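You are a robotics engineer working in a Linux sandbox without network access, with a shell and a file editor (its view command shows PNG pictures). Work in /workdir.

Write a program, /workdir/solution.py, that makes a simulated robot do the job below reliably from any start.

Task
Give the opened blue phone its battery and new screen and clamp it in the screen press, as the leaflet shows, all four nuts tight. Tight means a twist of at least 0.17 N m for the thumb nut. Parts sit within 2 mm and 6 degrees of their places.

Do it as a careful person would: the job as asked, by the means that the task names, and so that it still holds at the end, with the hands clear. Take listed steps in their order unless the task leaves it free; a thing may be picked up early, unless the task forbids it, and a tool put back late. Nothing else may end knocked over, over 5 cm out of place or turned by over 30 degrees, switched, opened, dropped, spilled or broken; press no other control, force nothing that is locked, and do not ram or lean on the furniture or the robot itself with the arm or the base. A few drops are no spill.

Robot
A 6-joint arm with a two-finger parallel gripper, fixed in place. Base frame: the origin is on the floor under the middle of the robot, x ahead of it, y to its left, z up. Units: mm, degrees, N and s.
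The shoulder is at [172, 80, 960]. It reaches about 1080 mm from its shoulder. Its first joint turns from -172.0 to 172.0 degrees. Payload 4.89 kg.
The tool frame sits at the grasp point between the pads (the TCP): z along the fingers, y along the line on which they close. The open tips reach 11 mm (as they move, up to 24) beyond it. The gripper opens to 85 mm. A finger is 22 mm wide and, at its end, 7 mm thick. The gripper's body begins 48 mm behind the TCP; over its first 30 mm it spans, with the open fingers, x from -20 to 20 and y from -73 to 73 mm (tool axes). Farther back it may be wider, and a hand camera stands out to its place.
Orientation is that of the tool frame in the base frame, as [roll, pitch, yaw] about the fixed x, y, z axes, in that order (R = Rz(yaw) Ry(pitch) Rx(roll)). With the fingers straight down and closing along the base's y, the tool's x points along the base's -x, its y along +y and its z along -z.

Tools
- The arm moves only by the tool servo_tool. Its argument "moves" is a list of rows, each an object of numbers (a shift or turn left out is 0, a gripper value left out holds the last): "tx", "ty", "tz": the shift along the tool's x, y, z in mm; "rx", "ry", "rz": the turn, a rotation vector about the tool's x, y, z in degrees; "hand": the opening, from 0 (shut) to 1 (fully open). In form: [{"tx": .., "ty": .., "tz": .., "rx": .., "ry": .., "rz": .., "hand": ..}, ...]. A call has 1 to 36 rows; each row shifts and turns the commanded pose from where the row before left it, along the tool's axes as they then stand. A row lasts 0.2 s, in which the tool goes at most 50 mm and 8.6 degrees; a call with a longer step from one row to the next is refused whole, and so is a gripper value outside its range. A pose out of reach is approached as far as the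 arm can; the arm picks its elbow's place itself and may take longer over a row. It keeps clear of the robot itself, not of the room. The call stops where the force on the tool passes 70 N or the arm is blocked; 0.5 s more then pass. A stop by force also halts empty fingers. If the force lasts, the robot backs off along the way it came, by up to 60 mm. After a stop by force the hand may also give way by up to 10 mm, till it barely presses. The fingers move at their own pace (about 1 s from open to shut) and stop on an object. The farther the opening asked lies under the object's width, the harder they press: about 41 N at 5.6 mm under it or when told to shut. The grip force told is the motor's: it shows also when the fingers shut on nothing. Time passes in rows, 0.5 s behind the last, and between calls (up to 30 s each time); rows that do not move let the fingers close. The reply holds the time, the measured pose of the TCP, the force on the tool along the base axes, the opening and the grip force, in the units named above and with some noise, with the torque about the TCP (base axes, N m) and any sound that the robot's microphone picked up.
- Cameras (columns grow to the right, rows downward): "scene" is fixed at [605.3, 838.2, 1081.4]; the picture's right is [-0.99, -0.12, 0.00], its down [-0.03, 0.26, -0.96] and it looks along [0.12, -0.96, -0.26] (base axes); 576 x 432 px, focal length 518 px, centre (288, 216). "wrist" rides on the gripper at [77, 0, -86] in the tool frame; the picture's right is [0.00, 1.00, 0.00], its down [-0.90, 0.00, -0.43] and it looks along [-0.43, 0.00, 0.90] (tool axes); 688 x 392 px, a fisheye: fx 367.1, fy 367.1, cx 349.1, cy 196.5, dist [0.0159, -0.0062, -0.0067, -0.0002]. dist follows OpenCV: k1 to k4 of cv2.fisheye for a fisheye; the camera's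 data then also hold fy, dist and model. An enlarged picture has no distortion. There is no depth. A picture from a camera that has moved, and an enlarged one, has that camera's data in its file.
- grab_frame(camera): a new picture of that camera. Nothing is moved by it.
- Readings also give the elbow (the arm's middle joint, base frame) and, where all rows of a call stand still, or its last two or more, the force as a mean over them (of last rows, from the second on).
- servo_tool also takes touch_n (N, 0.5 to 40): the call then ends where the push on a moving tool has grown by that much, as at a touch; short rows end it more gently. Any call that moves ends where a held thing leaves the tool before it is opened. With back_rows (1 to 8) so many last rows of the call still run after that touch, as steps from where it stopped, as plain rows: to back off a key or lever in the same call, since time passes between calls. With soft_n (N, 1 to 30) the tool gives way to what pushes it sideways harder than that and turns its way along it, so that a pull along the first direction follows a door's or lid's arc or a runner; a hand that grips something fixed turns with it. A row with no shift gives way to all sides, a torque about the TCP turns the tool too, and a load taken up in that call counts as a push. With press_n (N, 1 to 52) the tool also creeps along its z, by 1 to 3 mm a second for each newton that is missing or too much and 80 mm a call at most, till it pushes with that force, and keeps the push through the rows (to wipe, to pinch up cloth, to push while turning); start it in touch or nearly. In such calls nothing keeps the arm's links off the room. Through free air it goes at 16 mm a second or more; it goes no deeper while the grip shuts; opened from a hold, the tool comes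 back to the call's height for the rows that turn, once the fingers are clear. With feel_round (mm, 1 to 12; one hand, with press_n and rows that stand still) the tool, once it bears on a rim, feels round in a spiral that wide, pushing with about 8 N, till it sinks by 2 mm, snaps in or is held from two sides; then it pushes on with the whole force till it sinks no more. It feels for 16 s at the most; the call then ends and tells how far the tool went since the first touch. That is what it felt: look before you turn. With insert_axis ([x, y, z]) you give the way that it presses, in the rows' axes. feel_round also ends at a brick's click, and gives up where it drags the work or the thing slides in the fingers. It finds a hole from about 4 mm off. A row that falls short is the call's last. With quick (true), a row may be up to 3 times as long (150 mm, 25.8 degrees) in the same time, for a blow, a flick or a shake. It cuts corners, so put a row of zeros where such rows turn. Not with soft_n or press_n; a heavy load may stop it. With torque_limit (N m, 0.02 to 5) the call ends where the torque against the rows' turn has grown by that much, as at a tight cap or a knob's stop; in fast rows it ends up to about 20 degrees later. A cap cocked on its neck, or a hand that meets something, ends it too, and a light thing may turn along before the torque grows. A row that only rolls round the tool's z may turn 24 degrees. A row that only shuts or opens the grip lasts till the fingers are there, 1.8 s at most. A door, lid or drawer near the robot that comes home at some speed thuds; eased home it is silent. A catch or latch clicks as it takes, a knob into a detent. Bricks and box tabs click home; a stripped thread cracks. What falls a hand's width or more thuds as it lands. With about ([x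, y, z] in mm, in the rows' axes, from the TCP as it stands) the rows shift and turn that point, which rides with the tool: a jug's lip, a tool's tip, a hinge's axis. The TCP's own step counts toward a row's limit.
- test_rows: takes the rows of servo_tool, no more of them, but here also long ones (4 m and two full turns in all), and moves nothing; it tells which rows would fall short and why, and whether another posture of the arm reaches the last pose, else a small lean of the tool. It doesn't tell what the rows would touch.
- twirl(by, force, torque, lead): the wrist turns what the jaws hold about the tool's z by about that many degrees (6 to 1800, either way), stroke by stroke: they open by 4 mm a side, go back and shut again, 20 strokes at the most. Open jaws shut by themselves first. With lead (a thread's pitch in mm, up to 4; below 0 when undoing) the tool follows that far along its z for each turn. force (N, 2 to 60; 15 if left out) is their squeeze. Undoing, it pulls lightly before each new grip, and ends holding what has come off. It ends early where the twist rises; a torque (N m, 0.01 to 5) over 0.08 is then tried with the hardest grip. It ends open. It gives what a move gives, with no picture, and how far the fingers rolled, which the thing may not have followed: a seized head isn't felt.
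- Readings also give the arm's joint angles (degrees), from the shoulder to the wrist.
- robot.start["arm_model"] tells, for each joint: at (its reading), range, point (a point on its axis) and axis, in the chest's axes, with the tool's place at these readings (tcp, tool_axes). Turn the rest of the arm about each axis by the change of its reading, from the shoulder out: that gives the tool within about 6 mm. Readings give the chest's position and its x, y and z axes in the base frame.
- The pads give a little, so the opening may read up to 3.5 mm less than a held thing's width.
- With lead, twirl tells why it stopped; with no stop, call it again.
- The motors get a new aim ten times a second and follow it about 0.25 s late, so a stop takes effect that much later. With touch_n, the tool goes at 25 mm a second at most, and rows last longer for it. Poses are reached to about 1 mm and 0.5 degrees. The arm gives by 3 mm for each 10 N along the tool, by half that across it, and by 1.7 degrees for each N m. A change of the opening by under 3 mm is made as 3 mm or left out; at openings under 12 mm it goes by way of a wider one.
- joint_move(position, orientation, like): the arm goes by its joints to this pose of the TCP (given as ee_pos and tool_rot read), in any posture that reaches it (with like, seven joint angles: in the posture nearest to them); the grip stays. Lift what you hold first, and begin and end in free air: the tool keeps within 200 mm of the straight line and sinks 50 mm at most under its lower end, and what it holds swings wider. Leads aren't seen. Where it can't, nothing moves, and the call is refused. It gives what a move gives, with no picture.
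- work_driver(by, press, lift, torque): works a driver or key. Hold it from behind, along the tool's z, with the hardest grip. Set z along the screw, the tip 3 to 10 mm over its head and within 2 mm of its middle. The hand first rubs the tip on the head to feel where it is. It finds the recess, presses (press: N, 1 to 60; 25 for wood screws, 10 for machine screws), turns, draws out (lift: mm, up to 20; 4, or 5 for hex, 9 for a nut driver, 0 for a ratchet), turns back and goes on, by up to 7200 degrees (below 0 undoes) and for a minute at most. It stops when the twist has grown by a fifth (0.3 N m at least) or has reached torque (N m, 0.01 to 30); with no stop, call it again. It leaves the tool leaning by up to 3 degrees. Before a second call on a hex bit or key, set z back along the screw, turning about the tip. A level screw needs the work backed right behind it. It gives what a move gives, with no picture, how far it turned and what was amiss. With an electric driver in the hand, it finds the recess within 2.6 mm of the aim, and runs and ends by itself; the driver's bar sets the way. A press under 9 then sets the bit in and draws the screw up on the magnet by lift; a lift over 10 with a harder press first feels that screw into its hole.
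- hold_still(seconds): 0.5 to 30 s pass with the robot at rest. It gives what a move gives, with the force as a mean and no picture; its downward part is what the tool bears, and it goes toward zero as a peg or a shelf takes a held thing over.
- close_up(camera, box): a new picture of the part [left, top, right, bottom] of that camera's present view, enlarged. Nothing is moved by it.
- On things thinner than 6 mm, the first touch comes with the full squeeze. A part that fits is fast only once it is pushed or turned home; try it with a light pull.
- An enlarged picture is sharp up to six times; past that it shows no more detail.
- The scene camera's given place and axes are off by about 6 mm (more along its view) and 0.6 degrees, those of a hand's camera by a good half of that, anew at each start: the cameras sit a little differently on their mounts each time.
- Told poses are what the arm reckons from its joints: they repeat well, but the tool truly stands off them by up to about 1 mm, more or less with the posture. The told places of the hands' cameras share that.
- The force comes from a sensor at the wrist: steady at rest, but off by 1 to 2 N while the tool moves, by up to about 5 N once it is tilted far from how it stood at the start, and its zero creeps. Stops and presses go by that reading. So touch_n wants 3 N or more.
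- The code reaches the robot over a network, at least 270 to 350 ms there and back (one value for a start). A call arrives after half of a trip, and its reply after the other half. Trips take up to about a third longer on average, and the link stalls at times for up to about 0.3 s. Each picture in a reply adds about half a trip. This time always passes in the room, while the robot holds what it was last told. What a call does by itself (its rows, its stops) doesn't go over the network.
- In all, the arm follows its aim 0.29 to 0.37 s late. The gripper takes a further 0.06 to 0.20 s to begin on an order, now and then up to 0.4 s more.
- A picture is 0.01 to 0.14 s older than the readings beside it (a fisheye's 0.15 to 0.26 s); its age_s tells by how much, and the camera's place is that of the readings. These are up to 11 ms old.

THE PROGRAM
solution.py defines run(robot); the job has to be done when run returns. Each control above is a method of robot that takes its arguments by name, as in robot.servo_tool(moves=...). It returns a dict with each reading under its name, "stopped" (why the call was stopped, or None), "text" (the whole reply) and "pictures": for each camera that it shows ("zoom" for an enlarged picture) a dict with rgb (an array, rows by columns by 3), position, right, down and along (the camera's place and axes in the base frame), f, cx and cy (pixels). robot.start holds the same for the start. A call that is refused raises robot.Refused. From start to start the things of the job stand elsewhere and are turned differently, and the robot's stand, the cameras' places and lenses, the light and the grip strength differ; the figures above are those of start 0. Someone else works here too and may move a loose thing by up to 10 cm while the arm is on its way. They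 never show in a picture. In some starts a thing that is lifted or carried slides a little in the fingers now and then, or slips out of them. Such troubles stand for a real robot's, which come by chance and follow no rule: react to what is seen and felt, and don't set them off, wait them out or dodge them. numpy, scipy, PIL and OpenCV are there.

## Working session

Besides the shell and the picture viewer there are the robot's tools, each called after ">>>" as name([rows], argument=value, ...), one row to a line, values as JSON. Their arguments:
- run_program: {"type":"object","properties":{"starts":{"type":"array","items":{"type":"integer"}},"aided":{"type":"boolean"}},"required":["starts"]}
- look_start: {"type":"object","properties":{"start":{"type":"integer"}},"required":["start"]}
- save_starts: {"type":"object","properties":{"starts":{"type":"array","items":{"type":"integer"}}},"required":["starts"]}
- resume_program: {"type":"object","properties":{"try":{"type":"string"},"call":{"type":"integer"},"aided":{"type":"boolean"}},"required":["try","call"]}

Start 0 reads:
clock: 0.0
ee_pos: [470.4, -346.2, 1024.9]
tool_rot: [-180.0, 0.0, 180.0]
contact_force: [0.0, 0.0, 0.0]
ft_torque: [0.0, 0.0, 0.0]
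grip_width: 85.1
gripper_force: 0.1
joint angles: [-54.6, 6.1, 0.0, 101.0, 107.2, 90.0, -54.6]
elbow: [92.0, -33.0, 1383.0]
chest position: [-0.0, -0.1, 960.2]
chest axes: [[1.0, 0.0, 0.0], [0.0, 1.0, 0.0], [0.0, 0.0, 1.0]]
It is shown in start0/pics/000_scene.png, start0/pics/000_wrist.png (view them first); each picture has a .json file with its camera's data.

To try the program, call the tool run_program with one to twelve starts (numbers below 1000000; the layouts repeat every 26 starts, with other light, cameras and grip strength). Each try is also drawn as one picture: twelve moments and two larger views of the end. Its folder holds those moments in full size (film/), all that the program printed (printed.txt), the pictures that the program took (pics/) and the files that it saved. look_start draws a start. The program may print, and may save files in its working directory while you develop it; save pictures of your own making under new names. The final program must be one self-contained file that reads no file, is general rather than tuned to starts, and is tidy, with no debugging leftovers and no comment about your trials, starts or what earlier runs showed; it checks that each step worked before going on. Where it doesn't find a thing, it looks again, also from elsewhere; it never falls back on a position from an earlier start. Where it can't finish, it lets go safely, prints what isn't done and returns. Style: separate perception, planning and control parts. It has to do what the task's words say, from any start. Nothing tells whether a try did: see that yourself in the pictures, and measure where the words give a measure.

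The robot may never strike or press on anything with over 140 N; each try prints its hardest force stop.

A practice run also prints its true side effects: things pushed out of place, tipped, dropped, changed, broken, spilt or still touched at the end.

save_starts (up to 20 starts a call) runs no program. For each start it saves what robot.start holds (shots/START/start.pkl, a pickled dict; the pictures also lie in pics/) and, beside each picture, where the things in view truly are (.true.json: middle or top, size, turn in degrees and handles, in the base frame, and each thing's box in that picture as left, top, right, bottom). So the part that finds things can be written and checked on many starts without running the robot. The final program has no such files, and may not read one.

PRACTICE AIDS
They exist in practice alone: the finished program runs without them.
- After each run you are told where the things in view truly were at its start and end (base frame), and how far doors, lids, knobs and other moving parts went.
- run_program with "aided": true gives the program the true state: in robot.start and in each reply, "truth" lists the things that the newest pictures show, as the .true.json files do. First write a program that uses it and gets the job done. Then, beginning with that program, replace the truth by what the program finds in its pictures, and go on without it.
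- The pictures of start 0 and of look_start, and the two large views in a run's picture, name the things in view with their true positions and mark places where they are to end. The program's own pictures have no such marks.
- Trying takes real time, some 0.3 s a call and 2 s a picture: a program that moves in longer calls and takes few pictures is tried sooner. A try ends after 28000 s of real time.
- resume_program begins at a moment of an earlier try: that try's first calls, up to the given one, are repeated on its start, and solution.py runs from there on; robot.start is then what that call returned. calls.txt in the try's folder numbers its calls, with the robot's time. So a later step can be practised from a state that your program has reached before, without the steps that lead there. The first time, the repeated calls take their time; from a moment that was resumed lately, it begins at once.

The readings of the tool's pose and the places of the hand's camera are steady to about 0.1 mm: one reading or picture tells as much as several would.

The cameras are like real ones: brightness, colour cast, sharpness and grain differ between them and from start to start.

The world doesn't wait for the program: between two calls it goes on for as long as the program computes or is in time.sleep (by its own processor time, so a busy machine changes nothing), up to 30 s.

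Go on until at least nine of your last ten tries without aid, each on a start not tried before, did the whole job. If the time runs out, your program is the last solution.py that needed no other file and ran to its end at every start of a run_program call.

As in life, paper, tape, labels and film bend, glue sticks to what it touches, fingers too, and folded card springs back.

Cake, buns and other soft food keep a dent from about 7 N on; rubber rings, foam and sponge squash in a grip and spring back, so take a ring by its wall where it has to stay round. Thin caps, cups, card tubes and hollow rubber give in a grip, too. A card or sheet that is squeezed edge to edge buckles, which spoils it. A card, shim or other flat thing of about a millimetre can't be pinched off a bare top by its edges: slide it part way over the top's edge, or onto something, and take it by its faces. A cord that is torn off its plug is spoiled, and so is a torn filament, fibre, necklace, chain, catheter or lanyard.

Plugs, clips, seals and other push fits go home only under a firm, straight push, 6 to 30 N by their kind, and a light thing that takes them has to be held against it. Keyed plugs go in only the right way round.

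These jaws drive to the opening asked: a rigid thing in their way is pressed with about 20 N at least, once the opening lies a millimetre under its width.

```bash
cd /workdir; ls -laR . | head -50; cat start0/pics/*.json; nproc; free -g
```

```text
.:
total 16
drwxr-xr-x  4 agent agent 4096 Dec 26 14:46 .
drwxr-xr-x 22 root  root  4096 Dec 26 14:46 ..
drwxr-xr-x  2 agent agent 4096 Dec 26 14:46 pics
drwxr-xr-x  3 agent agent 4096 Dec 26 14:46 start0

./pics:
total 8
drwxr-xr-x 2 agent agent 4096 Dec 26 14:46 .
drwxr-xr-x 4 agent agent 4096 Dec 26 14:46 ..

./start0:
total 12
drwxr-xr-x 3 agent agent 4096 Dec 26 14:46 .
drwxr-xr-x 4 agent agent 4096 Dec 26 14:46 ..
drwxr-xr-x 2 agent agent 4096 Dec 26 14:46 pics

./start0/pics:
total 724
drwxr-xr-x 2 agent agent   4096 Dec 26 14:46 .
drwxr-xr-x 3 agent agent   4096 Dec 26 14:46 ..
-rw-r--r-- 1 agent agent    196 Jan  1  1970 000_scene.json
-rw-r--r-- 1 agent agent 409225 Jan  1  1970 000_scene.png
-rw-r--r-- 1 agent agent    270 Jan  1  1970 000_wrist.json
-rw-r--r-- 1 agent agent 315178 Jan  1  1970 000_wrist.png
{"position": [605.3, 838.2, 1081.4], "right": [-0.9928, -0.1195, 0.0], "down": [-0.0314, 0.2609, -0.9649], "along": [0.1153, -0.958, -0.2627], "f": 518.3, "cx": 288.0, "cy": 216.0, "age_s": 0.017}{"position": [393.5, -346.5, 1111.5], "right": [0.0003, 1.0, -0.0003], "down": [0.9029, -0.0001, 0.43], "along": [0.43, -0.0004, -0.9029], "f": 367.1, "cx": 349.1, "cy": 196.5, "fy": 367.1, "dist": [0.0159, -0.0062, -0.0067, -0.0002], "model": "fisheye", "age_s": 0.247}2
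               total        used        free      shared  buff/cache   available
Mem:               3           0           3           0           0           3
Swap:              0           0           0
```

View /workdir/start0/pics/000_scene.png

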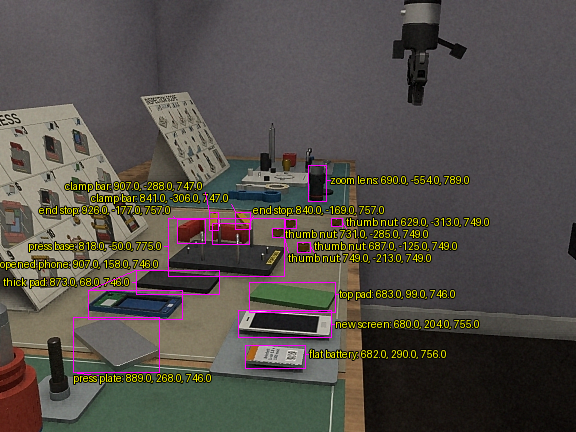

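View /workdir/start0/pics/000_wrist.png

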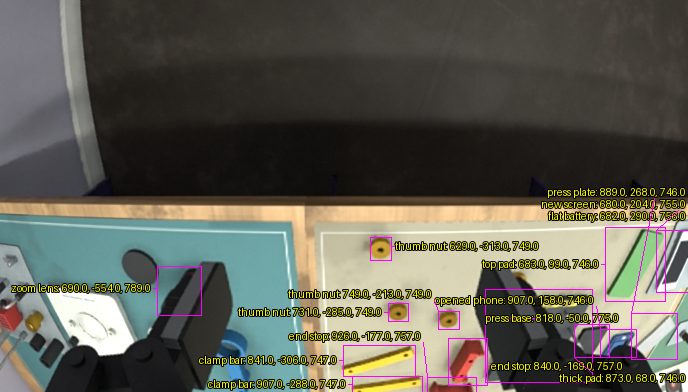

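>>> save_starts(starts=[0,1,2,3,4,5,6,7,8,9,10,11,12])

```text
shots/0: start.pkl, pics/000_scene.true.json, pics/000_wrist.true.json
shots/1: start.pkl, pics/000_scene.true.json, pics/000_wrist.true.json
shots/2: start.pkl, pics/000_scene.true.json, pics/000_wrist.true.json
shots/3: start.pkl, pics/000_scene.true.json, pics/000_wrist.true.json
shots/4: start.pkl, pics/000_scene.true.json, pics/000_wrist.true.json
shots/5: start.pkl, pics/000_scene.true.json, pics/000_wrist.true.json
shots/6: start.pkl, pics/000_scene.true.json, pics/000_wrist.true.json
shots/7: start.pkl, pics/000_scene.true.json, pics/000_wrist.true.json
shots/8: start.pkl, pics/000_scene.true.json, pics/000_wrist.true.json
shots/9: start.pkl, pics/000_scene.true.json, pics/000_wrist.true.json
shots/10: start.pkl, pics/000_scene.true.json, pics/000_wrist.true.json
shots/11: start.pkl, pics/000_scene.true.json, pics/000_wrist.true.json
shots/12: start.pkl, pics/000_scene.true.json, pics/000_wrist.true.json
```

>>> look_start(start=1)

```text
clock: 0.0
ee_pos: [559.0, 185.4, 1068.2]
tool_rot: [-180.0, 0.0, -180.0]
contact_force: [0.0, 0.0, 0.0]
ft_torque: [0.0, 0.0, 0.0]
grip_width: 85.1
gripper_force: 0.0
joint angles: [5.8, 4.1, 0.0, 96.8, 100.9, 90.0, 5.8]
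elbow: [88.8, 10.0, 1384.0]
chest position: [-0.0, 0.1, 960.0]
chest axes: [[1.0, -0.0002, 0.0], [0.0002, 1.0, 0.0], [0.0, 0.0, 1.0]]
pictures: runs/002_start1/pics/000_scene.png, runs/002_start1/pics/000_wrist.png
```

```bash
cd /workdir; cat shots/0/pics/000_scene.true.json; echo; cat shots/0/pics/000_wrist.true.json; echo; python3 -c "
import pickle
d=pickle.load(open('shots/0/start.pkl','rb'))
for k,v in d.items():
    if k!='pictures': print(k,':',v)
for k,v in d['pictures'].items():
    print(k,{a:b for a,b in v.items() if a!='rgb'})
"; python3 -c "import cv2,scipy,numpy,sys;print(cv2.__version__,scipy.__version__,numpy.__version__,sys.version)"; pip list 2>/dev/null
```

```text
{"time_s": 0.0, "things": [{"name": "press base", "centre": [818.0, -50.0, 775.0], "size": [124.0, 184.0, 67.0], "yaw": -95.0, "tilt": 0, "foot_top_z": [742.0, 809.0], "box": [168, 218, 284, 276]}, {"name": "end stop", "centre": [840.0, -169.0, 757.0], "size": [70.0, 25.0, 30.0], "yaw": 169.0, "tilt": 0, "foot_top_z": [742.0, 772.0], "box": [212, 223, 249, 244]}, {"name": "end stop", "centre": [926.0, -177.0, 757.0], "size": [70.0, 25.0, 30.0], "yaw": -101.0, "tilt": 0, "foot_top_z": [742.0, 772.0], "box": [177, 219, 205, 243]}, {"name": "thick pad", "centre": [873.0, 68.0, 746.0], "size": [58.0, 122.0, 8.0], "yaw": 86.0, "tilt": 0, "foot_top_z": [742.0, 750.0], "box": [136, 270, 219, 294]}, {"name": "top pad", "centre": [683.0, 99.0, 746.0], "size": [58.0, 122.0, 8.0], "yaw": -101.0, "tilt": 0, "foot_top_z": [742.0, 750.0], "box": [249, 282, 335, 312]}, {"name": "opened phone", "centre": [907.0, 158.0, 746.0], "size": [58.0, 122.0, 8.0], "yaw": -94.0, "tilt": 0, "foot_top_z": [742.0, 750.0], "box": [88, 290, 182, 319]}, {"name": "flat battery", "centre": [682.0, 290.0, 756.0], "size": [36.0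, 66.0, 4.0], "yaw": -91.0, "tilt": 0, "foot_top_z": [754.0, 758.0], "box": [245, 345, 305, 368]}, {"name": "new screen", "centre": [680.0, 204.0, 755.0], "size": [54.0, 118.0, 3.0], "yaw": -91.0, "tilt": 0, "foot_top_z": [754.0, 757.0], "box": [238, 310, 331, 337]}, {"name": "press plate", "centre": [889.0, 268.0, 746.0], "size": [58.0, 122.0, 8.0], "yaw": -129.0, "tilt": 0, "foot_top_z": [742.0, 750.0], "box": [73, 317, 159, 372]}, {"name": "clamp bar", "centre": [841.0, -306.0, 747.0], "size": [112.0, 16.0, 10.0], "yaw": -65.0, "tilt": 0, "foot_top_z": [742.0, 752.0], "box": [235, 212, 250, 229]}, {"name": "clamp bar", "centre": [907.0, -288.0, 747.0], "size": [112.0, 16.0, 10.0], "yaw": 103.0, "tilt": 0, "foot_top_z": [742.0, 752.0], "box": [209, 212, 218, 230]}, {"name": "thumb nut", "centre": [629.0, -313.0, 749.0], "size": [24.0, 24.0, 14.0], "yaw": 128.0, "tilt": 0, "foot_top_z": [742.0, 756.0], "box": [331, 218, 342, 226]}, {"name": "thumb nut", "centre": [731.0, -285.0, 749.0], "size": [24.0, 24.0, 14.0], "yaw": 32.0, "tilt": 0, "foot_top_z": [742.0, 756.0], "box": [285, 219, 296, 228]}, {"name": "thumb nut", "centre": [687.0, -125.0, 749.0], "size": [24.0, 24.0, 14.0], "yaw": 155.0, "tilt": 0, "foot_top_z": [742.0, 756.0], "box": [297, 242, 310, 252]}, {"name": "thumb nut", "centre": [749.0, -213.0, 749.0], "size": [24.0, 24.0, 14.0], "yaw": -145.0, "tilt": 0, "foot_top_z": [742.0, 756.0], "box": [272, 228, 284, 237]}, {"name": "zoom lens", "centre": [690.0, -554.0, 789.0], "size": [46.0, 46.0, 94.0], "yaw": -90.0, "tilt": 0, "foot_top_z": [742.0, 836.0], "box": [308, 165, 326, 201]}]}
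{"time_s": 0.0, "things": [{"name": "press base", "centre": [818.0, -50.0, 775.0], "size": [124.0, 184.0, 67.0], "yaw": -95.0, "tilt": 0, "foot_top_z": [742.0, 809.0], "box": [485, 289, 592, 382]}, {"name": "end stop", "centre": [840.0, -169.0, 757.0], "size": [70.0, 25.0, 30.0], "yaw": 169.0, "tilt": 0, "foot_top_z": [742.0, 772.0], "box": [448, 338, 487, 385]}, {"name": "end stop", "centre": [926.0, -177.0, 757.0], "size": [70.0, 25.0, 30.0], "yaw": -101.0, "tilt": 0, "foot_top_z": [742.0, 772.0], "box": [427, 377, 476, 408]}, {"name": "thick pad", "centre": [873.0, 68.0, 746.0], "size": [58.0, 122.0, 8.0], "yaw": 86.0, "tilt": 0, "foot_top_z": [742.0, 750.0], "box": [574, 324, 609, 357]}, {"name": "top pad", "centre": [683.0, 99.0, 746.0], "size": [58.0, 122.0, 8.0], "yaw": -101.0, "tilt": 0, "foot_top_z": [742.0, 750.0], "box": [605, 227, 665, 301]}, {"name": "opened phone", "centre": [907.0, 158.0, 746.0], "size": [58.0, 122.0, 8.0], "yaw": -94.0, "tilt": 0, "foot_top_z": [742.0, 750.0], "box": [600, 329, 636, 357]}, {"name": "flat battery", "centre": [682.0, 290.0, 756.0], "size": [36.0, 66.0, 4.0], "yaw": -91.0, "tilt": 0, "foot_top_z": [754.0, 758.0], "box": [691, 241, 715, 276]}, {"name": "new screen", "centre": [680.0, 204.0, 755.0], "size": [54.0, 118.0, 3.0], "yaw": -91.0, "tilt": 0, "foot_top_z": [754.0, 757.0], "box": [656, 230, 700, 292]}, {"name": "press plate", "centre": [889.0, 268.0, 746.0], "size": [58.0, 122.0, 8.0], "yaw": -129.0, "tilt": 0, "foot_top_z": [742.0, 750.0], "box": [631, 313, 677, 359]}, {"name": "clamp bar", "centre": [841.0, -306.0, 747.0], "size": [112.0, 16.0, 10.0], "yaw": -65.0, "tilt": 0, "foot_top_z": [742.0, 752.0], "box": [343, 345, 415, 376]}, {"name": "clamp bar", "centre": [907.0, -288.0, 747.0], "size": [112.0, 16.0, 10.0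], "yaw": 103.0, "tilt": 0, "foot_top_z": [742.0, 752.0], "box": [352, 376, 422, 395]}, {"name": "thumb nut", "centre": [629.0, -313.0, 749.0], "size": [24.0, 24.0, 14.0], "yaw": 128.0, "tilt": 0, "foot_top_z": [742.0, 756.0], "box": [370, 237, 391, 260]}, {"name": "thumb nut", "centre": [731.0, -285.0, 749.0], "size": [24.0, 24.0, 14.0], "yaw": 32.0, "tilt": 0, "foot_top_z": [742.0, 756.0], "box": [388, 303, 408, 321]}, {"name": "thumb nut", "centre": [687.0, -125.0, 749.0], "size": [24.0, 24.0, 14.0], "yaw": 155.0, "tilt": 0, "foot_top_z": [742.0, 756.0]}, {"name": "thumb nut", "centre": [749.0, -213.0, 749.0], "size": [24.0, 24.0, 14.0], "yaw": -145.0, "tilt": 0, "foot_top_z": [742.0, 756.0], "box": [438, 311, 459, 329]}, {"name": "zoom lens", "centre": [690.0, -554.0, 789.0], "size": [46.0, 46.0, 94.0], "yaw": -90.0, "tilt": 0, "foot_top_z": [742.0, 836.0], "box": [157, 266, 201, 315]}]}
stopped : None
text : clock: 0.0
ee_pos: [470.4, -346.2, 1024.9]
tool_rot: [-180.0, 0.0, 180.0]
contact_force: [0.0, 0.0, 0.0]
ft_torque: [0.0, 0.0, 0.0]
grip_width: 85.1
gripper_force: 0.1
joint angles: [-54.6, 6.1, 0.0, 101.0, 107.2, 90.0, -54.6]
elbow: [92.0, -33.0, 1383.0]
chest position: [-0.0, -0.1, 960.2]
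chest axes: [[1.0, 0.0, 0.0], [0.0, 1.0, 0.0], [0.0, 0.0, 1.0]]
clock : 0.0
ee_pos : [470.4, -346.2, 1024.9]
tool_rot : [-180.0, 0.0, 180.0]
contact_force : [0.0, 0.0, 0.0]
ft_torque : [0.0, 0.0, 0.0]
grip_width : 85.1
gripper_force : 0.1
joint angles : [-54.6, 6.1, 0.0, 101.0, 107.2, 90.0, -54.6]
elbow : [92.0, -33.0, 1383.0]
chest position : [-0.0, -0.1, 960.2]
chest axes : [[1.0, 0.0, 0.0], [0.0, 1.0, 0.0], [0.0, 0.0, 1.0]]
arm_model : {'at': [-54.6, 6.12, 0.0, 101.05, 107.18, 89.99, -54.61], 'range': [[-170.0, 170.0], [-95.0, 112.0], [0.0, 0.0], [2.0, 164.0], [-66.0, 273.0], [-170.0, 170.0], [-175.0, 175.0]], 'point': [[60.0, 0.0, 0.0], [172.5, 79.9, 0.0], [172.5, 79.9, 0.0], [92.0, -32.9, 422.6], [308.9, -338.2, 306.9], [412.4, -264.6, 306.9], [470.4, -346.1, 206.9]], 'axis': [[0.0, 0.0, 1.0], [0.8151, 0.5793, 0.0], [0.0, 0.0, 0.0], [0.8151, 0.5793, 0.0], [-0.8151, -0.5793, 0.0], [-0.5793, 0.8151, -0.0001], [0.0002, 0.0, -1.0]], 'slides': [False, False, False, False, False, False, False], 'tcp': [470.4, -346.1, 64.8], 'tool_axes': [[-1.0, -0.0002, -0.0002], [-0.0002, 1.0, 0.0], [0.0002, 0.0, -1.0]]}
scene {'position': array([ 605.3,  838.2, 1081.4]), 'right': array([-0.9928, -0.1195,  0.    ]), 'down': array([-0.0314,  0.2609, -0.9649]), 'along': array([ 0.1153, -0.958 , -0.2627]), 'f': 518.3, 'cx': 288.0, 'cy': 216.0, 'age_s': 0.017}
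wrist {'position': array([ 393.5, -346.5, 1111.5]), 'right': array([ 3.e-04,  1.e+00, -3.e-04]), 'down': array([ 9.029e-01, -1.000e-04,  4.300e-01]), 'along': array([ 4.300e-01, -4.000e-04, -9.029e-01]), 'f': 367.1, 'cx': 349.1, 'cy': 196.5, 'fy': 367.1, 'dist': array([ 0.0159, -0.0062, -0.0067, -0.0002]), 'model': 'fisheye', 'age_s': 0.247}
4.12.0 1.16.1 2.3.5 3.13.15 (main, Aug  5 2026, 12:25:43) [GCC 15.3.0]
```

View /workdir/runs/002_start1/pics/000_scene.png

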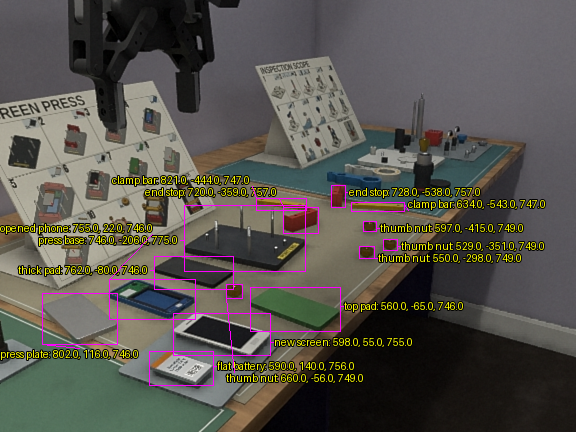

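View /workdir/runs/002_start1/pics/000_wrist.png

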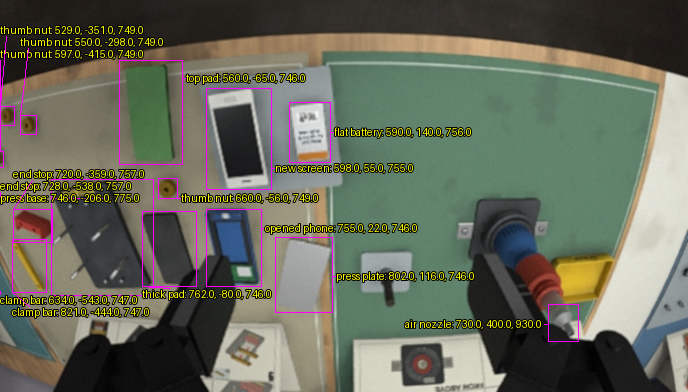

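>>> save_starts(starts=[13,14,15,16,17,18,19,20,21,22,23,24,25])

```text
shots/13: start.pkl, pics/000_scene.true.json, pics/000_wrist.true.json
shots/14: start.pkl, pics/000_scene.true.json, pics/000_wrist.true.json
shots/15: start.pkl, pics/000_scene.true.json, pics/000_wrist.true.json
shots/16: start.pkl, pics/000_scene.true.json, pics/000_wrist.true.json
shots/17: start.pkl, pics/000_scene.true.json, pics/000_wrist.true.json
shots/18: start.pkl, pics/000_scene.true.json, pics/000_wrist.true.json
shots/19: start.pkl, pics/000_scene.true.json, pics/000_wrist.true.json
shots/20: start.pkl, pics/000_scene.true.json, pics/000_wrist.true.json
shots/21: start.pkl, pics/000_scene.true.json, pics/000_wrist.true.json
shots/22: start.pkl, pics/000_scene.true.json, pics/000_wrist.true.json
shots/23: start.pkl, pics/000_scene.true.json, pics/000_wrist.true.json
shots/24: start.pkl, pics/000_scene.true.json, pics/000_wrist.true.json
shots/25: start.pkl, pics/000_scene.true.json, pics/000_wrist.true.json
```

```bash
cd /workdir; cat > /tmp/a.py <<'E'
import pickle, json, numpy as np, cv2
for s in range(26):
    d=pickle.load(open(f'shots/{s}/start.pkl','rb'))
    t=json.load(open(f'shots/{s}/pics/000_scene.true.json'))['things']
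    print(s,d['ee_pos'],d['tool_rot'],d['chest position'], d['pictures']['scene']['position'], d['pictures']['scene']['f'], d['pictures']['wrist']['f'],d['pictures']['wrist']['dist'])
    print('   ',' | '.join(f"{x['name']} {int(x['centre'][0])},{int(x['centre'][1])},{int(x['foot_top_z'][0])} y{int(x['yaw'])}" for x in t))
E
python3 /tmp/a.py
```

```text
0 [470.4, -346.2, 1024.9] [-180.0, 0.0, 180.0] [-0.0, -0.1, 960.2] [ 605.3  838.2 1081.4] 518.3 367.1 [ 0.0159 -0.0062 -0.0067 -0.0002]
    press base 818,-50,742 y-95 | end stop 840,-169,742 y169 | end stop 926,-177,742 y-101 | thick pad 873,68,742 y86 | top pad 683,99,742 y-101 | opened phone 907,158,742 y-94 | flat battery 682,290,754 y-91 | new screen 680,204,754 y-91 | press plate 889,268,742 y-129 | clamp bar 841,-306,742 y-65 | clamp bar 907,-288,742 y103 | thumb nut 629,-313,742 y128 | thumb nut 731,-285,742 y32 | thumb nut 687,-125,742 y155 | thumb nut 749,-213,742 y-145 | zoom lens 690,-554,742 y-90
1 [559.0, 185.4, 1068.2] [-180.0, 0.0, -180.0] [-0.0, 0.1, 960.0] [ 195.3  547.1 1153.1] 562.6 367.1 [ 0.0159 -0.0062 -0.0067 -0.0002]
    press base 746,-206,742 y-83 | end stop 728,-538,742 y-69 | end stop 720,-359,742 y74 | thick pad 762,-80,742 y-87 | top pad 560,-65,742 y-94 | opened phone 755,22,742 y-89 | flat battery 590,140,754 y-85 | new screen 598,55,754 y-85 | press plate 802,116,742 y-105 | clamp bar 634,-543,742 y24 | clamp bar 821,-444,742 y-168 | thumb nut 660,-56,742 y136 | thumb nut 597,-415,742 y-61 | thumb nut 550,-298,742 y-88 | thumb nut 529,-351,742 y-53 | air nozzle 730,400,913 y-90
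2 [568.1, -92.0, 1057.5] [-180.0, 0.0, -180.0] [0.2, 0.1, 960.1] [ 381.4  778.9 1104.7] 578.1 367.1 [ 0.0159 -0.0062 -0.0067 -0.0002]
    press base 783,-90,742 y-89 | end stop 852,-385,742 y-170 | end stop 1050,-275,742 y-102 | thick pad 847,59,742 y-97 | top pad 617,-120,742 y-13 | opened phone 826,161,742 y-89 | flat battery 644,290,754 y-89 | new screen 645,204,754 y-89 | press plate 857,270,742 y127 | clamp bar 706,-264,742 y80 | clamp bar 954,-291,742 y169 | thumb nut 576,-217,742 y-24 | thumb nut 864,-312,742 y80 | thumb nut 690,91,742 y-93 | thumb nut 811,-210,742 y-62
3 [412.9, 369.1, 1016.4] [-180.0, -0.1, -180.0] [-0.0, -0.1, 960.0] [ 272.8  885.7 1100.6] 593.5 367.1 [ 0.0159 -0.0062 -0.0067 -0.0002]
    press base 819,96,742 y-78 | end stop 640,99,742 y-11 | end stop 803,-185,742 y115 | thick pad 816,223,742 y-90 | top pad 629,182,742 y-87 | opened phone 815,303,742 y94 | flat battery 653,430,754 y-90 | new screen 653,344,754 y-90 | press plate 827,437,742 y75 | clamp bar 645,29,742 y-26 | clamp bar 886,-54,742 y-11 | thumb nut 769,-72,742 y129 | thumb nut 899,-127,742 y124 | thumb nut 699,-99,742 y143 | thumb nut 910,-204,742 y-25 | parts board 653,382,742 y-90
4 [501.6, -354.2, 1082.2] [180.0, 0.0, -180.0] [-0.1, -0.0, 959.9] [  21.7  935.7 1322.8] 593.5 367.1 [ 0.0159 -0.0062 -0.0067 -0.0002]
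    press base 656,-58,742 y80 | end stop 820,-43,742 y96 | end stop 548,-192,742 y78 | thick pad 836,71,742 y-94 | top pad 573,71,742 y-88 | opened phone 840,170,742 y81 | flat battery 625,261,754 y-72 | new screen 651,179,754 y-72 | press plate 927,269,742 y76 | clamp bar 617,-257,742 y-113 | clamp bar 540,-312,742 y80 | thumb nut 772,-174,742 y154 | thumb nut 782,-315,742 y129 | thumb nut 701,-266,742 y8 | thumb nut 508,-106,742 y-169 | zoom lens 590,-554,742 y-90
5 [608.2, -117.9, 986.3] [-179.9, 0.1, -179.8] [-0.0, -0.0, 959.9] [ 194.9 -827.4 1185.5] 484.7 367.1 [ 0.0159 -0.0062 -0.0067 -0.0002]
    press base 816,-100,742 y-91 | end stop 622,-301,742 y54 | end stop 819,-435,742 y-16 | thick pad 876,21,742 y-83 | top pad 627,-75,742 y-9 | opened phone 835,122,742 y-84 | flat battery 640,217,754 y-76 | new screen 660,134,754 y-76 | press plate 903,226,742 y-105 | clamp bar 650,-202,742 y-33 | clamp bar 919,-415,742 y-65 | thumb nut 825,-303,742 y-138 | thumb nut 700,-272,742 y-35 | thumb nut 820,-231,742 y47 | thumb nut 824,-360,742 y148 | parts board 651,171,742 y-76
6 [501.9, -169.9, 1010.6] [-180.0, 0.0, 180.0] [0.1, 0.2, 960.0] [ 540.5 -987.1 1112.6] 593.5 367.1 [ 0.0159 -0.0062 -0.0067 -0.0002]
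    press base 851,-138,742 y89 | end stop 820,-363,742 y-95 | end stop 906,-278,742 y-72 | thick pad 959,-10,742 y117 | top pad 803,12,742 y-80 | opened phone 960,104,742 y-78 | flat battery 747,212,754 y-82 | new screen 760,127,754 y-82 | press plate 934,223,742 y127 | clamp bar 986,-217,742 y87 | clamp bar 1017,-434,742 y71 | thumb nut 883,-348,742 y-73 | thumb nut 693,-207,742 y69 | thumb nut 731,-366,742 y68 | thumb nut 883,-424,742 y-141
7 [352.3, -429.0, 1055.7] [-180.0, 0.0, -180.0] [-0.1, -0.0, 960.0] [ 692.7  350.6 1179.2] 541.1 367.1 [ 0.0159 -0.0062 -0.0067 -0.0002]
    press base 552,-548,742 y-136 | end stop 663,-640,742 y176 | end stop 375,-839,742 y-47 | thick pad 674,-497,742 y-145 | top pad 547,-378,742 y-134 | opened phone 765,-436,742 y-136 | flat battery 683,-226,754 y-119 | new screen 642,-301,754 y-119 | press plate 848,-372,742 y-150 | clamp bar 396,-443,742 y7 | clamp bar 306,-557,742 y-145 | thumb nut 402,-642,742 y162 | thumb nut 551,-707,742 y-101 | thumb nut 358,-716,742 y-80 | thumb nut 467,-684,742 y34
8 [542.5, -92.2, 1074.2] [-180.0, 0.0, -180.0] [-0.0, -0.0, 959.8] [ 226.5  473.3 1065.8] 593.5 367.1 [ 0.0159 -0.0062 -0.0067 -0.0002]
    press base 876,-162,742 y-95 | end stop 698,-254,742 y147 | end stop 713,-383,742 y-106 | thick pad 966,-33,742 y102 | top pad 696,-32,742 y-95 | opened phone 930,63,742 y-90 | flat battery 753,160,754 y-85 | new screen 759,74,754 y-85 | press plate 968,142,742 y-88 | clamp bar 873,-314,742 y-102 | clamp bar 960,-360,742 y68 | thumb nut 797,-496,739 y-173 | thumb nut 781,-268,742 y-131 | thumb nut 714,-179,742 y40 | thumb nut 883,-406,742 y-91 | parts board 756,112,742 y-85
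9 [617.4, -23.4, 1040.6] [-180.0, 0.0, -180.0] [0.0, -0.0, 960.1] [ 370.4  764.7 1089.7] 520.8 367.1 [ 0.0159 -0.0062 -0.0067 -0.0002]
    press base 853,-94,742 y3 | end stop 856,-346,742 y-40 | end stop 976,-229,742 y47 | thick pad 882,69,742 y-86 | top pad 665,-117,742 y4 | opened phone 869,158,742 y-96 | flat battery 683,162,754 y-86 | new screen 689,76,754 y-86 | press plate 945,271,742 y-180 | clamp bar 659,-352,742 y14 | clamp bar 759,-362,742 y72 | thumb nut 795,-238,742 y-112 | thumb nut 658,-223,742 y-175 | thumb nut 972,-111,742 y-141 | thumb nut 939,-310,742 y27 | parts board 687,114,742 y-86
10 [572.6, 134.2, 986.5] [-179.9, 0.0, 179.9] [-0.0, -0.1, 959.9] [ 414.   783.  1227.3] 564.5 367.1 [ 0.0159 -0.0062 -0.0067 -0.0002]
    press base 865,-84,742 y-81 | end stop 647,-225,742 y46 | end stop 944,-326,742 y50 | thick pad 886,52,742 y92 | top pad 666,55,742 y-63 | opened phone 913,155,742 y-86 | flat battery 709,294,754 y-101 | new screen 693,210,754 y-101 | press plate 933,272,742 y-118 | clamp bar 762,-244,742 y164 | clamp bar 790,-334,742 y6 | thumb nut 798,122,742 y-105 | thumb nut 790,65,742 y2 | thumb nut 665,-76,742 y-151 | thumb nut 960,-195,742 y55 | parts board 700,247,742 y-101
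11 [355.4, -332.4, 1038.0] [-180.0, 0.0, 180.0] [0.1, 0.0, 960.1] [ 164.7  481.7 1121.2] 586.9 367.1 [ 0.0159 -0.0062 -0.0067 -0.0002]
    press base 838,-201,742 y-90 | end stop 1033,-382,742 y89 | end stop 818,-394,742 y-7 | thick pad 978,-88,742 y-89 | top pad 781,-80,742 y-91 | opened phone 938,9,742 y82 | flat battery 733,111,754 y-76 | new screen 753,28,754 y-76 | press plate 996,96,742 y89 | clamp bar 797,-528,742 y98 | clamp bar 703,-339,742 y-82 | thumb nut 926,-324,742 y-51 | thumb nut 736,-447,742 y127 | thumb nut 778,-319,742 y-42 | thumb nut 1034,-206,742 y-77
12 [363.6, -454.6, 1033.9] [180.0, 0.0, 180.0] [0.0, 0.1, 959.9] [ 132.9  672.4 1084.5] 580.3 367.1 [ 0.0159 -0.0062 -0.0067 -0.0002]
    press base 877,-116,742 y-93 | end stop 876,-314,742 y-144 | end stop 858,-403,742 y-82 | thick pad 948,9,742 y103 | top pad 783,20,742 y-96 | opened phone 988,113,742 y-84 | flat battery 775,221,754 y-111 | new screen 744,141,754 y-111 | press plate 976,243,742 y-102 | clamp bar 759,-397,742 y-176 | clamp bar 714,-143,742 y131 | thumb nut 988,-242,742 y-26 | thumb nut 936,-241,742 y-172 | thumb nut 774,-294,742 y-142 | thumb nut 1040,-86,742 y173
13 [354.8, -510.7, 1022.8] [180.0, 0.0, 180.0] [0.1, -0.0, 959.8] [  309.9 -1019.1  1097.4] 593.5 367.1 [ 0.0159 -0.0062 -0.0067 -0.0002]
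    press base 808,-216,742 y67 | end stop 633,-201,742 y-35 | end stop 631,-310,742 y-179 | thick pad 831,-76,742 y-88 | top pad 612,-95,742 y-91 | opened phone 828,10,742 y-93 | flat battery 669,136,754 y-95 | new screen 661,50,754 y-95 | press plate 1017,86,742 y67 | clamp bar 664,-463,742 y-79 | clamp bar 876,-361,742 y-179 | thumb nut 898,-489,742 y112 | thumb nut 780,-396,742 y81 | thumb nut 821,-531,742 y151 | thumb nut 602,-491,742 y-78 | zoom lens 640,-704,742 y-90
14 [340.4, -493.6, 1068.2] [180.0, 0.0, -179.9] [-0.1, 0.1, 960.0] [  625.2 -1082.3  1170.1] 440.8 367.1 [ 0.0159 -0.0062 -0.0067 -0.0002]
    press base 824,-152,742 y-90 | end stop 869,-282,742 y-104 | end stop 811,-483,742 y17 | thick pad 938,-34,742 y81 | top pad 658,-99,742 y-158 | opened phone 905,76,742 y-90 | flat battery 714,161,754 y-94 | new screen 707,75,754 y-94 | press plate 877,185,742 y-112 | clamp bar 650,-299,742 y-35 | clamp bar 1031,-390,742 y85 | thumb nut 882,-432,742 y-41 | thumb nut 938,-413,742 y91 | thumb nut 783,-416,742 y48 | thumb nut 653,-392,742 y-60
15 [481.1, -178.6, 1036.1] [-179.9, 0.0, 180.0] [0.0, -0.2, 959.9] [ 220.   459.5 1238.4] 572.9 367.1 [ 0.0159 -0.0062 -0.0067 -0.0002]
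    press base 858,-194,742 y-88 | end stop 922,-387,742 y44 | end stop 680,-458,742 y41 | thick pad 843,-77,742 y-91 | top pad 671,-162,742 y-89 | opened phone 859,30,742 y-77 | flat battery 673,98,754 y-84 | new screen 682,13,754 y-84 | press plate 1003,96,742 y-84 | clamp bar 731,-367,742 y36 | clamp bar 683,-534,742 y163 | thumb nut 648,-342,742 y101 | thumb nut 673,-298,742 y-85 | thumb nut 964,-320,742 y-25 | thumb nut 956,-449,742 y2 | parts board 678,51,742 y-84
16 [437.5, -238.8, 1063.7] [180.0, 0.0, -179.9] [0.1, -0.1, 960.1] [ 355.5  789.8 1103.8] 547.8 367.1 [ 0.0159 -0.0062 -0.0067 -0.0002]
    press base 763,-95,742 y-96 | end stop 927,-131,742 y28 | end stop 652,-246,742 y145 | thick pad 855,31,742 y-101 | top pad 777,-287,742 y-152 | opened phone 815,122,742 y92 | flat battery 659,191,754 y-108 | new screen 633,109,754 y-108 | press plate 934,235,742 y-91 | clamp bar 611,-390,742 y68 | clamp bar 974,-406,742 y136 | thumb nut 889,-422,742 y13 | thumb nut 680,-410,742 y156 | thumb nut 580,-236,742 y144 | thumb nut 604,-88,742 y172
17 [559.7, -29.8, 1077.4] [-180.0, 0.0, -180.0] [-0.0, -0.1, 960.1] [ 383.5  889.7 1244.2] 545.4 367.1 [ 0.0159 -0.0062 -0.0067 -0.0002]
    press base 840,104,742 y92 | end stop 735,-138,742 y151 | end stop 754,-231,742 y66 | thick pad 878,225,742 y-86 | top pad 626,185,742 y-87 | opened phone 793,314,742 y-89 | flat battery 626,416,754 y-92 | new screen 623,330,754 y-92 | press plate 847,406,742 y-80 | clamp bar 891,-203,742 y-127 | clamp bar 608,-199,742 y37 | thumb nut 720,242,742 y76 | thumb nut 598,-43,742 y11 | thumb nut 683,32,742 y-76 | thumb nut 697,90,742 y88
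18 [398.0, -168.8, 1052.4] [-179.9, 0.0, -180.0] [0.1, -0.0, 959.9] [ 807.5  791.5 1234.1] 499.7 367.1 [ 0.0159 -0.0062 -0.0067 -0.0002]
    press base 900,-112,742 y-89 | end stop 951,-233,742 y17 | end stop 1006,-379,742 y118 | thick pad 947,34,742 y-92 | top pad 703,-47,742 y-167 | opened phone 916,114,742 y-87 | flat battery 759,185,754 y-87 | new screen 763,100,754 y-87 | press plate 980,223,742 y126 | clamp bar 826,-348,742 y92 | clamp bar 695,-296,742 y-128 | thumb nut 825,-9,742 y111 | thumb nut 768,-277,742 y66 | thumb nut 1046,-34,742 y2 | thumb nut 983,-298,742 y98
19 [551.1, -308.9, 1029.4] [-179.9, 0.0, 180.0] [-0.0, 0.1, 960.0] [ 105.1  792.4 1339.4] 593.5 367.1 [ 0.0159 -0.0062 -0.0067 -0.0002]
    press base 872,-153,742 y89 | end stop 964,-379,742 y117 | end stop 619,-340,742 y-1 | thick pad 717,-165,742 y-177 | top pad 670,-44,742 y-94 | opened phone 943,6,742 y70 | flat battery 700,147,754 y-91 | new screen 698,61,754 y-91 | press plate 899,155,742 y-114 | clamp bar 809,-332,742 y103 | clamp bar 694,-468,742 y-153 | thumb nut 803,-420,742 y169 | thumb nut 940,-255,742 y143 | thumb nut 639,-139,742 y172 | thumb nut 703,-341,742 y-69 | zoom lens 690,-654,742 y-90
20 [559.0, 33.0, 1025.2] [-180.0, 0.0, 179.9] [0.1, -0.0, 959.9] [ 261.2  654.8 1088.9] 593.5 367.1 [ 0.0159 -0.0062 -0.0067 -0.0002]
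    press base 809,-109,742 y-84 | end stop 713,-403,742 y76 | end stop 634,-364,742 y72 | thick pad 848,22,742 y-88 | top pad 604,-96,742 y-58 | opened phone 817,104,742 y-96 | flat battery 642,188,754 y-95 | new screen 634,102,754 y-95 | press plate 880,218,742 y-65 | clamp bar 858,-374,742 y-83 | clamp bar 684,-252,742 y3 | thumb nut 654,11,742 y-21 | thumb nut 761,-325,742 y108 | thumb nut 594,-252,742 y-127 | thumb nut 940,-328,742 y157 | parts board 638,140,742 y-95
21 [559.6, -31.0, 1083.0] [180.0, 0.0, -180.0] [0.1, 0.0, 960.1] [  402.6 -1000.   1260.7] 592.5 367.1 [ 0.0159 -0.0062 -0.0067 -0.0002]
    press base 792,-256,742 y-91 | end stop 808,-441,742 y-101 | end stop 884,-524,742 y101 | thick pad 727,-130,742 y104 | top pad 591,-216,742 y-157 | opened phone 830,-37,742 y-90 | flat battery 673,87,754 y-99 | new screen 659,2,754 y-99 | press plate 849,73,742 y125 | clamp bar 722,-490,742 y106 | clamp bar 659,-374,742 y-147 | thumb nut 745,-361,742 y-20 | thumb nut 832,-580,742 y-166 | thumb nut 946,-361,742 y-128 | thumb nut 613,-458,742 y139 | parts board 665,40,742 y-99
22 [391.5, 259.4, 1026.2] [180.0, 0.0, 180.0] [-0.2, 0.1, 959.9] [ 132.   619.2 1078.2] 593.5 367.1 [ 0.0159 -0.0062 -0.0067 -0.0002]
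    press base 830,-105,742 y-90 | end stop 978,-130,742 y-4 | end stop 981,-395,742 y-94 | thick pad 871,10,742 y-83 | top pad 708,12,742 y88 | opened phone 885,99,742 y-91 | flat battery 722,226,754 y-103 | new screen 703,142,754 y-103 | press plate 979,203,742 y-101 | clamp bar 873,-437,742 y155 | clamp bar 919,-258,742 y66 | thumb nut 669,-183,742 y-126 | thumb nut 719,-242,742 y-25 | thumb nut 652,-344,742 y11 | thumb nut 900,-354,742 y-35 | parts board 711,179,742 y-103
23 [349.2, -351.0, 1056.9] [180.0, 0.0, -180.0] [-0.2, 0.1, 959.9] [-239.3 -966.8 1130.2] 593.5 367.1 [ 0.0159 -0.0062 -0.0067 -0.0002]
    press base 819,-148,742 y-93 | end stop 787,-360,742 y168 | end stop 906,-407,742 y91 | thick pad 898,-27,742 y-88 | top pad 706,-15,742 y-102 | opened phone 867,68,742 y-91 | flat battery 687,184,754 y-83 | new screen 697,99,754 y-83 | press plate 947,158,742 y-85 | clamp bar 614,-327,742 y-96 | clamp bar 654,-479,742 y109 | thumb nut 964,-463,742 y-52 | thumb nut 674,-193,742 y-99 | thumb nut 859,-291,742 y-115 | thumb nut 762,-433,742 y114
24 [465.9, -263.7, 1082.3] [-180.0, 0.0, 180.0] [-0.1, 0.0, 960.1] [ 518.4 -998.4 1258.2] 539.6 367.1 [ 0.0159 -0.0062 -0.0067 -0.0002]
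    press base 837,-189,742 y-88 | end stop 958,-301,742 y9 | end stop 791,-335,742 y-163 | thick pad 880,-77,742 y-90 | top pad 655,-134,742 y-114 | opened phone 874,0,742 y88 | flat battery 690,99,754 y-82 | new screen 702,14,754 y-82 | press plate 953,122,742 y-108 | clamp bar 751,-450,742 y128 | clamp bar 873,-446,742 y-29 | thumb nut 860,-365,742 y29 | thumb nut 702,-300,742 y56 | thumb nut 753,-547,739 y134 | thumb nut 635,-433,742 y-167
25 [465.8, 411.6, 1029.4] [-180.0, 0.0, -180.0] [-0.1, 0.0, 959.9] [  172.9 -1064.6  1431.6] 593.5 367.1 [ 0.0159 -0.0062 -0.0067 -0.0002]
    press base 841,-48,742 y-98 | end stop 643,-117,742 y-179 | end stop 813,-275,742 y-90 | thick pad 880,73,742 y-90 | top pad 732,92,742 y-90 | opened phone 958,160,742 y-82 | flat battery 688,277,754 y-89 | new screen 690,191,754 y-89 | press plate 931,255,742 y-92 | clamp bar 733,-377,742 y139 | clamp bar 1015,-138,742 y-67 | thumb nut 930,-168,742 y130 | thumb nut 625,50,742 y152 | thumb nut 870,-294,742 y1 | thumb nut 739,-165,742 y122 | air nozzle 830,550,913 y-90
```

```bash
mkdir -p /workdir/dev; cd /workdir; cat > dev/base.py <<'E'
import numpy as np, cv2, pickle, math, json
from scipy.spatial.transform import Rotation as Rot

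def rot_of(rpy):
    return Rot.from_euler('xyz', rpy, degrees=True).as_matrix()

def down(yaw=0.0, tilt=0.0):
    """fingers down; yaw 0: closing along base y, camera on the robot side. tilt>0 leans fingers away from camera side"""
    R0=np.array([[-1,0,0],[0,1,0],[0,0,-1.]])
    return Rot.from_euler('z',yaw,degrees=True).as_matrix()@R0@Rot.from_euler('y',-tilt,degrees=True).as_matrix()

class Arm:
    def __init__(s, robot):
        s.r=robot; s.upd(robot.start)
    def upd(s, rep):
        s.last=rep
        s.p=np.array(rep['ee_pos'],float); s.R=rot_of(rep['tool_rot'])
        return rep
    def rows(s,p,R,step=45,ang=8,hand=None):
        d=np.array(p,float)-s.p
        rv=Rot.from_matrix(s.R.T@R).as_rotvec()
        n=max(1,int(math.ceil(max(np.linalg.norm(d)/step,np.degrees(np.linalg.norm(rv))/ang))))
        out=[]
        for i in range(n):
            Ri=s.R@Rot.from_rotvec(rv*i/n).as_matrix()
            t=Ri.T@d/n; r=np.degrees(rv)/n
            row=dict(tx=t[0],ty=t[1],tz=t[2],rx=r[0],ry=r[1],rz=r[2])
            row={k:float(v) for k,v in row.items()}
            if hand is not None: row['hand']=hand
            out.append(row)
        return out
    def go(s,p,R=None,step=45,ang=8,hand=None,**kw):
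        R=s.R if R is None else R
        rows=s.rows(p,R,step,ang,hand)
        for i in range(0,len(rows),36):
            rep=s.upd(s.r.servo_tool(moves=rows[i:i+36],**kw))
            if rep['stopped']: break
        return rep
E
cat dev/base.py > solution.py; cat >> solution.py <<'E'

def run(robot):
    a=Arm(robot)
    rep=a.go([700,-20,1020],down(0,35))
    print(rep['text']); print(rep.keys(), rep['pictures'].keys())
    rep=a.go([830,0,980],down(0,35))
    print(rep['text'])
    rep=robot.grab_frame(camera='wrist'); print(rep['text'], rep.keys())
    rep=robot.close_up(camera='wrist',box=[170,0,520,200]); print(rep['text'])
    print({k:v for k,v in rep['pictures']['zoom'].items() if k!='rgb'}, rep['pictures']['zoom']['rgb'].shape)
    rep=robot.close_up(camera='wrist',box=[250,50,350,150]); print(rep['text'])
    print({k:v for k,v in rep['pictures']['zoom'].items() if k!='rgb'}, rep['pictures']['zoom']['rgb'].shape)
    rep=robot.close_up(camera='scene',box=[0,100,130,320]); print(rep['text'])
E
```

```text
(no output)
```

>>> run_program(starts=[0], aided=true)

```text
start 0: the program ran to its end; ended at 7 s after 6 calls; force stops 0; side effects: none; picture: runs/004_start0/film.png
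truly, at the start (base frame, mm): press base middle [818.0, -50.0, 775.0], turned -95.0 degrees; end stop middle [840.0, -169.0, 757.0], turned 169.0 degrees; end stop middle [926.0, -177.0, 757.0], turned -101.0 degrees; thick pad middle [873.0, 68.0, 746.0], turned 86.0 degrees; top pad middle [683.0, 99.0, 746.0], turned -101.0 degrees; opened phone middle [907.0, 158.0, 746.0], turned -94.0 degrees; flat battery middle [682.0, 290.0, 756.0], turned -91.0 degrees; new screen middle [680.0, 204.0, 755.0], turned -91.0 degrees; press plate middle [889.0, 268.0, 746.0], turned -129.0 degrees; clamp bar middle [841.0, -306.0, 747.0], turned -65.0 degrees; clamp bar middle [907.0, -288.0, 747.0], turned 103.0 degrees; thumb nut middle [629.0, -313.0, 749.0], turned 128.0 degrees; thumb nut middle [731.0, -285.0, 749.0], turned 32.0 degrees; thumb nut middle [687.0, -125.0, 749.0], turned 155.0 degrees; thumb nut middle [749.0, -213.0, 749.0], turned -145.0 degrees; zoom lens middle [690.0, -554.0, 789.0], turned -90.0 degrees
truly, at the end (base frame, mm): press base middle [818.0, -50.0, 775.0], turned -95.0 degrees; end stop middle [840.0, -169.0, 757.0], turned 169.0 degrees; end stop middle [926.0, -177.0, 757.0], turned -101.0 degrees; thick pad middle [873.0, 68.0, 746.0], turned 86.0 degrees; top pad middle [683.0, 99.0, 746.0], turned -101.0 degrees; opened phone middle [907.0, 158.0, 746.0], turned -94.0 degrees; flat battery middle [682.0, 290.0, 756.0], turned -91.0 degrees; new screen middle [680.0, 204.0, 755.0], turned -91.0 degrees; press plate middle [889.0, 268.0, 746.0], turned -129.0 degrees; clamp bar middle [841.0, -306.0, 747.0], turned -65.0 degrees; clamp bar middle [907.0, -288.0, 747.0], turned 103.0 degrees; thumb nut middle [629.0, -313.0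, 749.0], turned 128.0 degrees; thumb nut middle [731.0, -285.0, 749.0], turned 32.0 degrees; thumb nut middle [687.0, -125.0, 749.0], turned 155.0 degrees; thumb nut middle [749.0, -213.0, 749.0], turned -145.0 degrees; leaflet middle [1130.0, -9.0, 875.0], turned -90.0 degrees
clock: 2.8
ee_pos: [699.9, -19.9, 1020.1]
tool_rot: [180.0, 35.0, 179.8]
contact_force: [-1.4, 1.1, -1.2]
ft_torque: [-0.14, -0.29, -0.1]
grip_width: 85.1
gripper_force: 0.1
joint angles: [-17.7, 9.8, 0.0, 113.6, 157.2, 80.0, -14.5]
elbow: [131.1, -15.0, 1378.9]
joints allow a turn about the tool's z of: [190.0, -160.0]
chest position: [-0.0, -0.1, 960.2]
chest axes: [[1.0, 0.0001, 0.0], [-0.0001, 1.0, 0.0], [0.0, 0.0, 1.0]]
dict_keys(['stopped', 'text', 'clock', 'ee_pos', 'tool_rot', 'contact_force', 'ft_torque', 'grip_width', 'gripper_force', 'joint angles', 'elbow', "joints allow a turn about the tool's z of", 'chest position', 'chest axes', 'truth', 'pictures']) dict_keys([])
clock: 4.6
ee_pos: [829.9, 0.1, 979.5]
tool_rot: [179.8, 34.9, -179.8]
contact_force: [-1.3, 1.6, -1.3]
ft_torque: [-0.18, -0.28, -0.15]
grip_width: 85.1
gripper_force: 0.1
joint angles: [-12.4, 28.7, 0.0, 93.9, 156.8, 82.7, -10.4]
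elbow: [261.1, -36.9, 1332.9]
joints allow a turn about the tool's z of: [180.0, -160.0]
chest position: [-0.0, -0.1, 960.2]
chest axes: [[1.0, 0.0, 0.0], [0.0, 1.0, 0.0], [0.0, 0.0, 1.0]]
taken dict_keys(['stopped', 'text', 'taken', 'truth', 'pictures'])
1.63 times; it has an f, cx and cy of its own
{'position': array([ 717.5,   -1.3, 1006.3]), 'right': array([-0.0049,  1.    ,  0.0022]), 'down': array([4.914e-01, 4.000e-04, 8.709e-01]), 'along': array([ 0.871 ,  0.0052, -0.4913]), 'f': 598.3, 'cx': 353.5, 'cy': 534.7, 'age_s': 0.221} (688, 688, 3)
6.16 times; it has an f, cx and cy of its own
{'position': array([ 717.5,   -1.3, 1006.4]), 'right': array([-0.0048,  1.    ,  0.0022]), 'down': array([4.914e-01, 4.000e-04, 8.709e-01]), 'along': array([ 0.8709,  0.0052, -0.4914]), 'f': 2261.3, 'cx': 670.7, 'cy': 975.8, 'age_s': 0.229} (688, 688, 3)
1.96 times; it has an f, cx and cy of its own
```

```bash
cd /workdir; ls -R runs/004_start0; cat runs/004_start0/calls.txt
```

```text
runs/004_start0:
calls.txt
film
film.png
pics
printed.txt
solution.py

runs/004_start0/film:
00_0s.png
01_0s.png
02_0s.png
03_5s.png
04_5s.png
05_5s.png
06_5s.png
07_5s.png
08_5s.png
09_7s.png
10_7s.png
11_7s.png

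runs/004_start0/pics:
000_scene.json
000_scene.png
000_wrist.json
000_wrist.png
003_wrist.json
003_wrist.png
004_zoom.json
004_zoom.png
006_zoom.json
006_zoom.png
007_zoom.json
007_zoom.png
1 2.8 s servo_tool
2 4.6 s servo_tool
3 4.9 s grab_frame
4 5.5 s close_up
5 6.0 s close_up
6 6.5 s close_up
```

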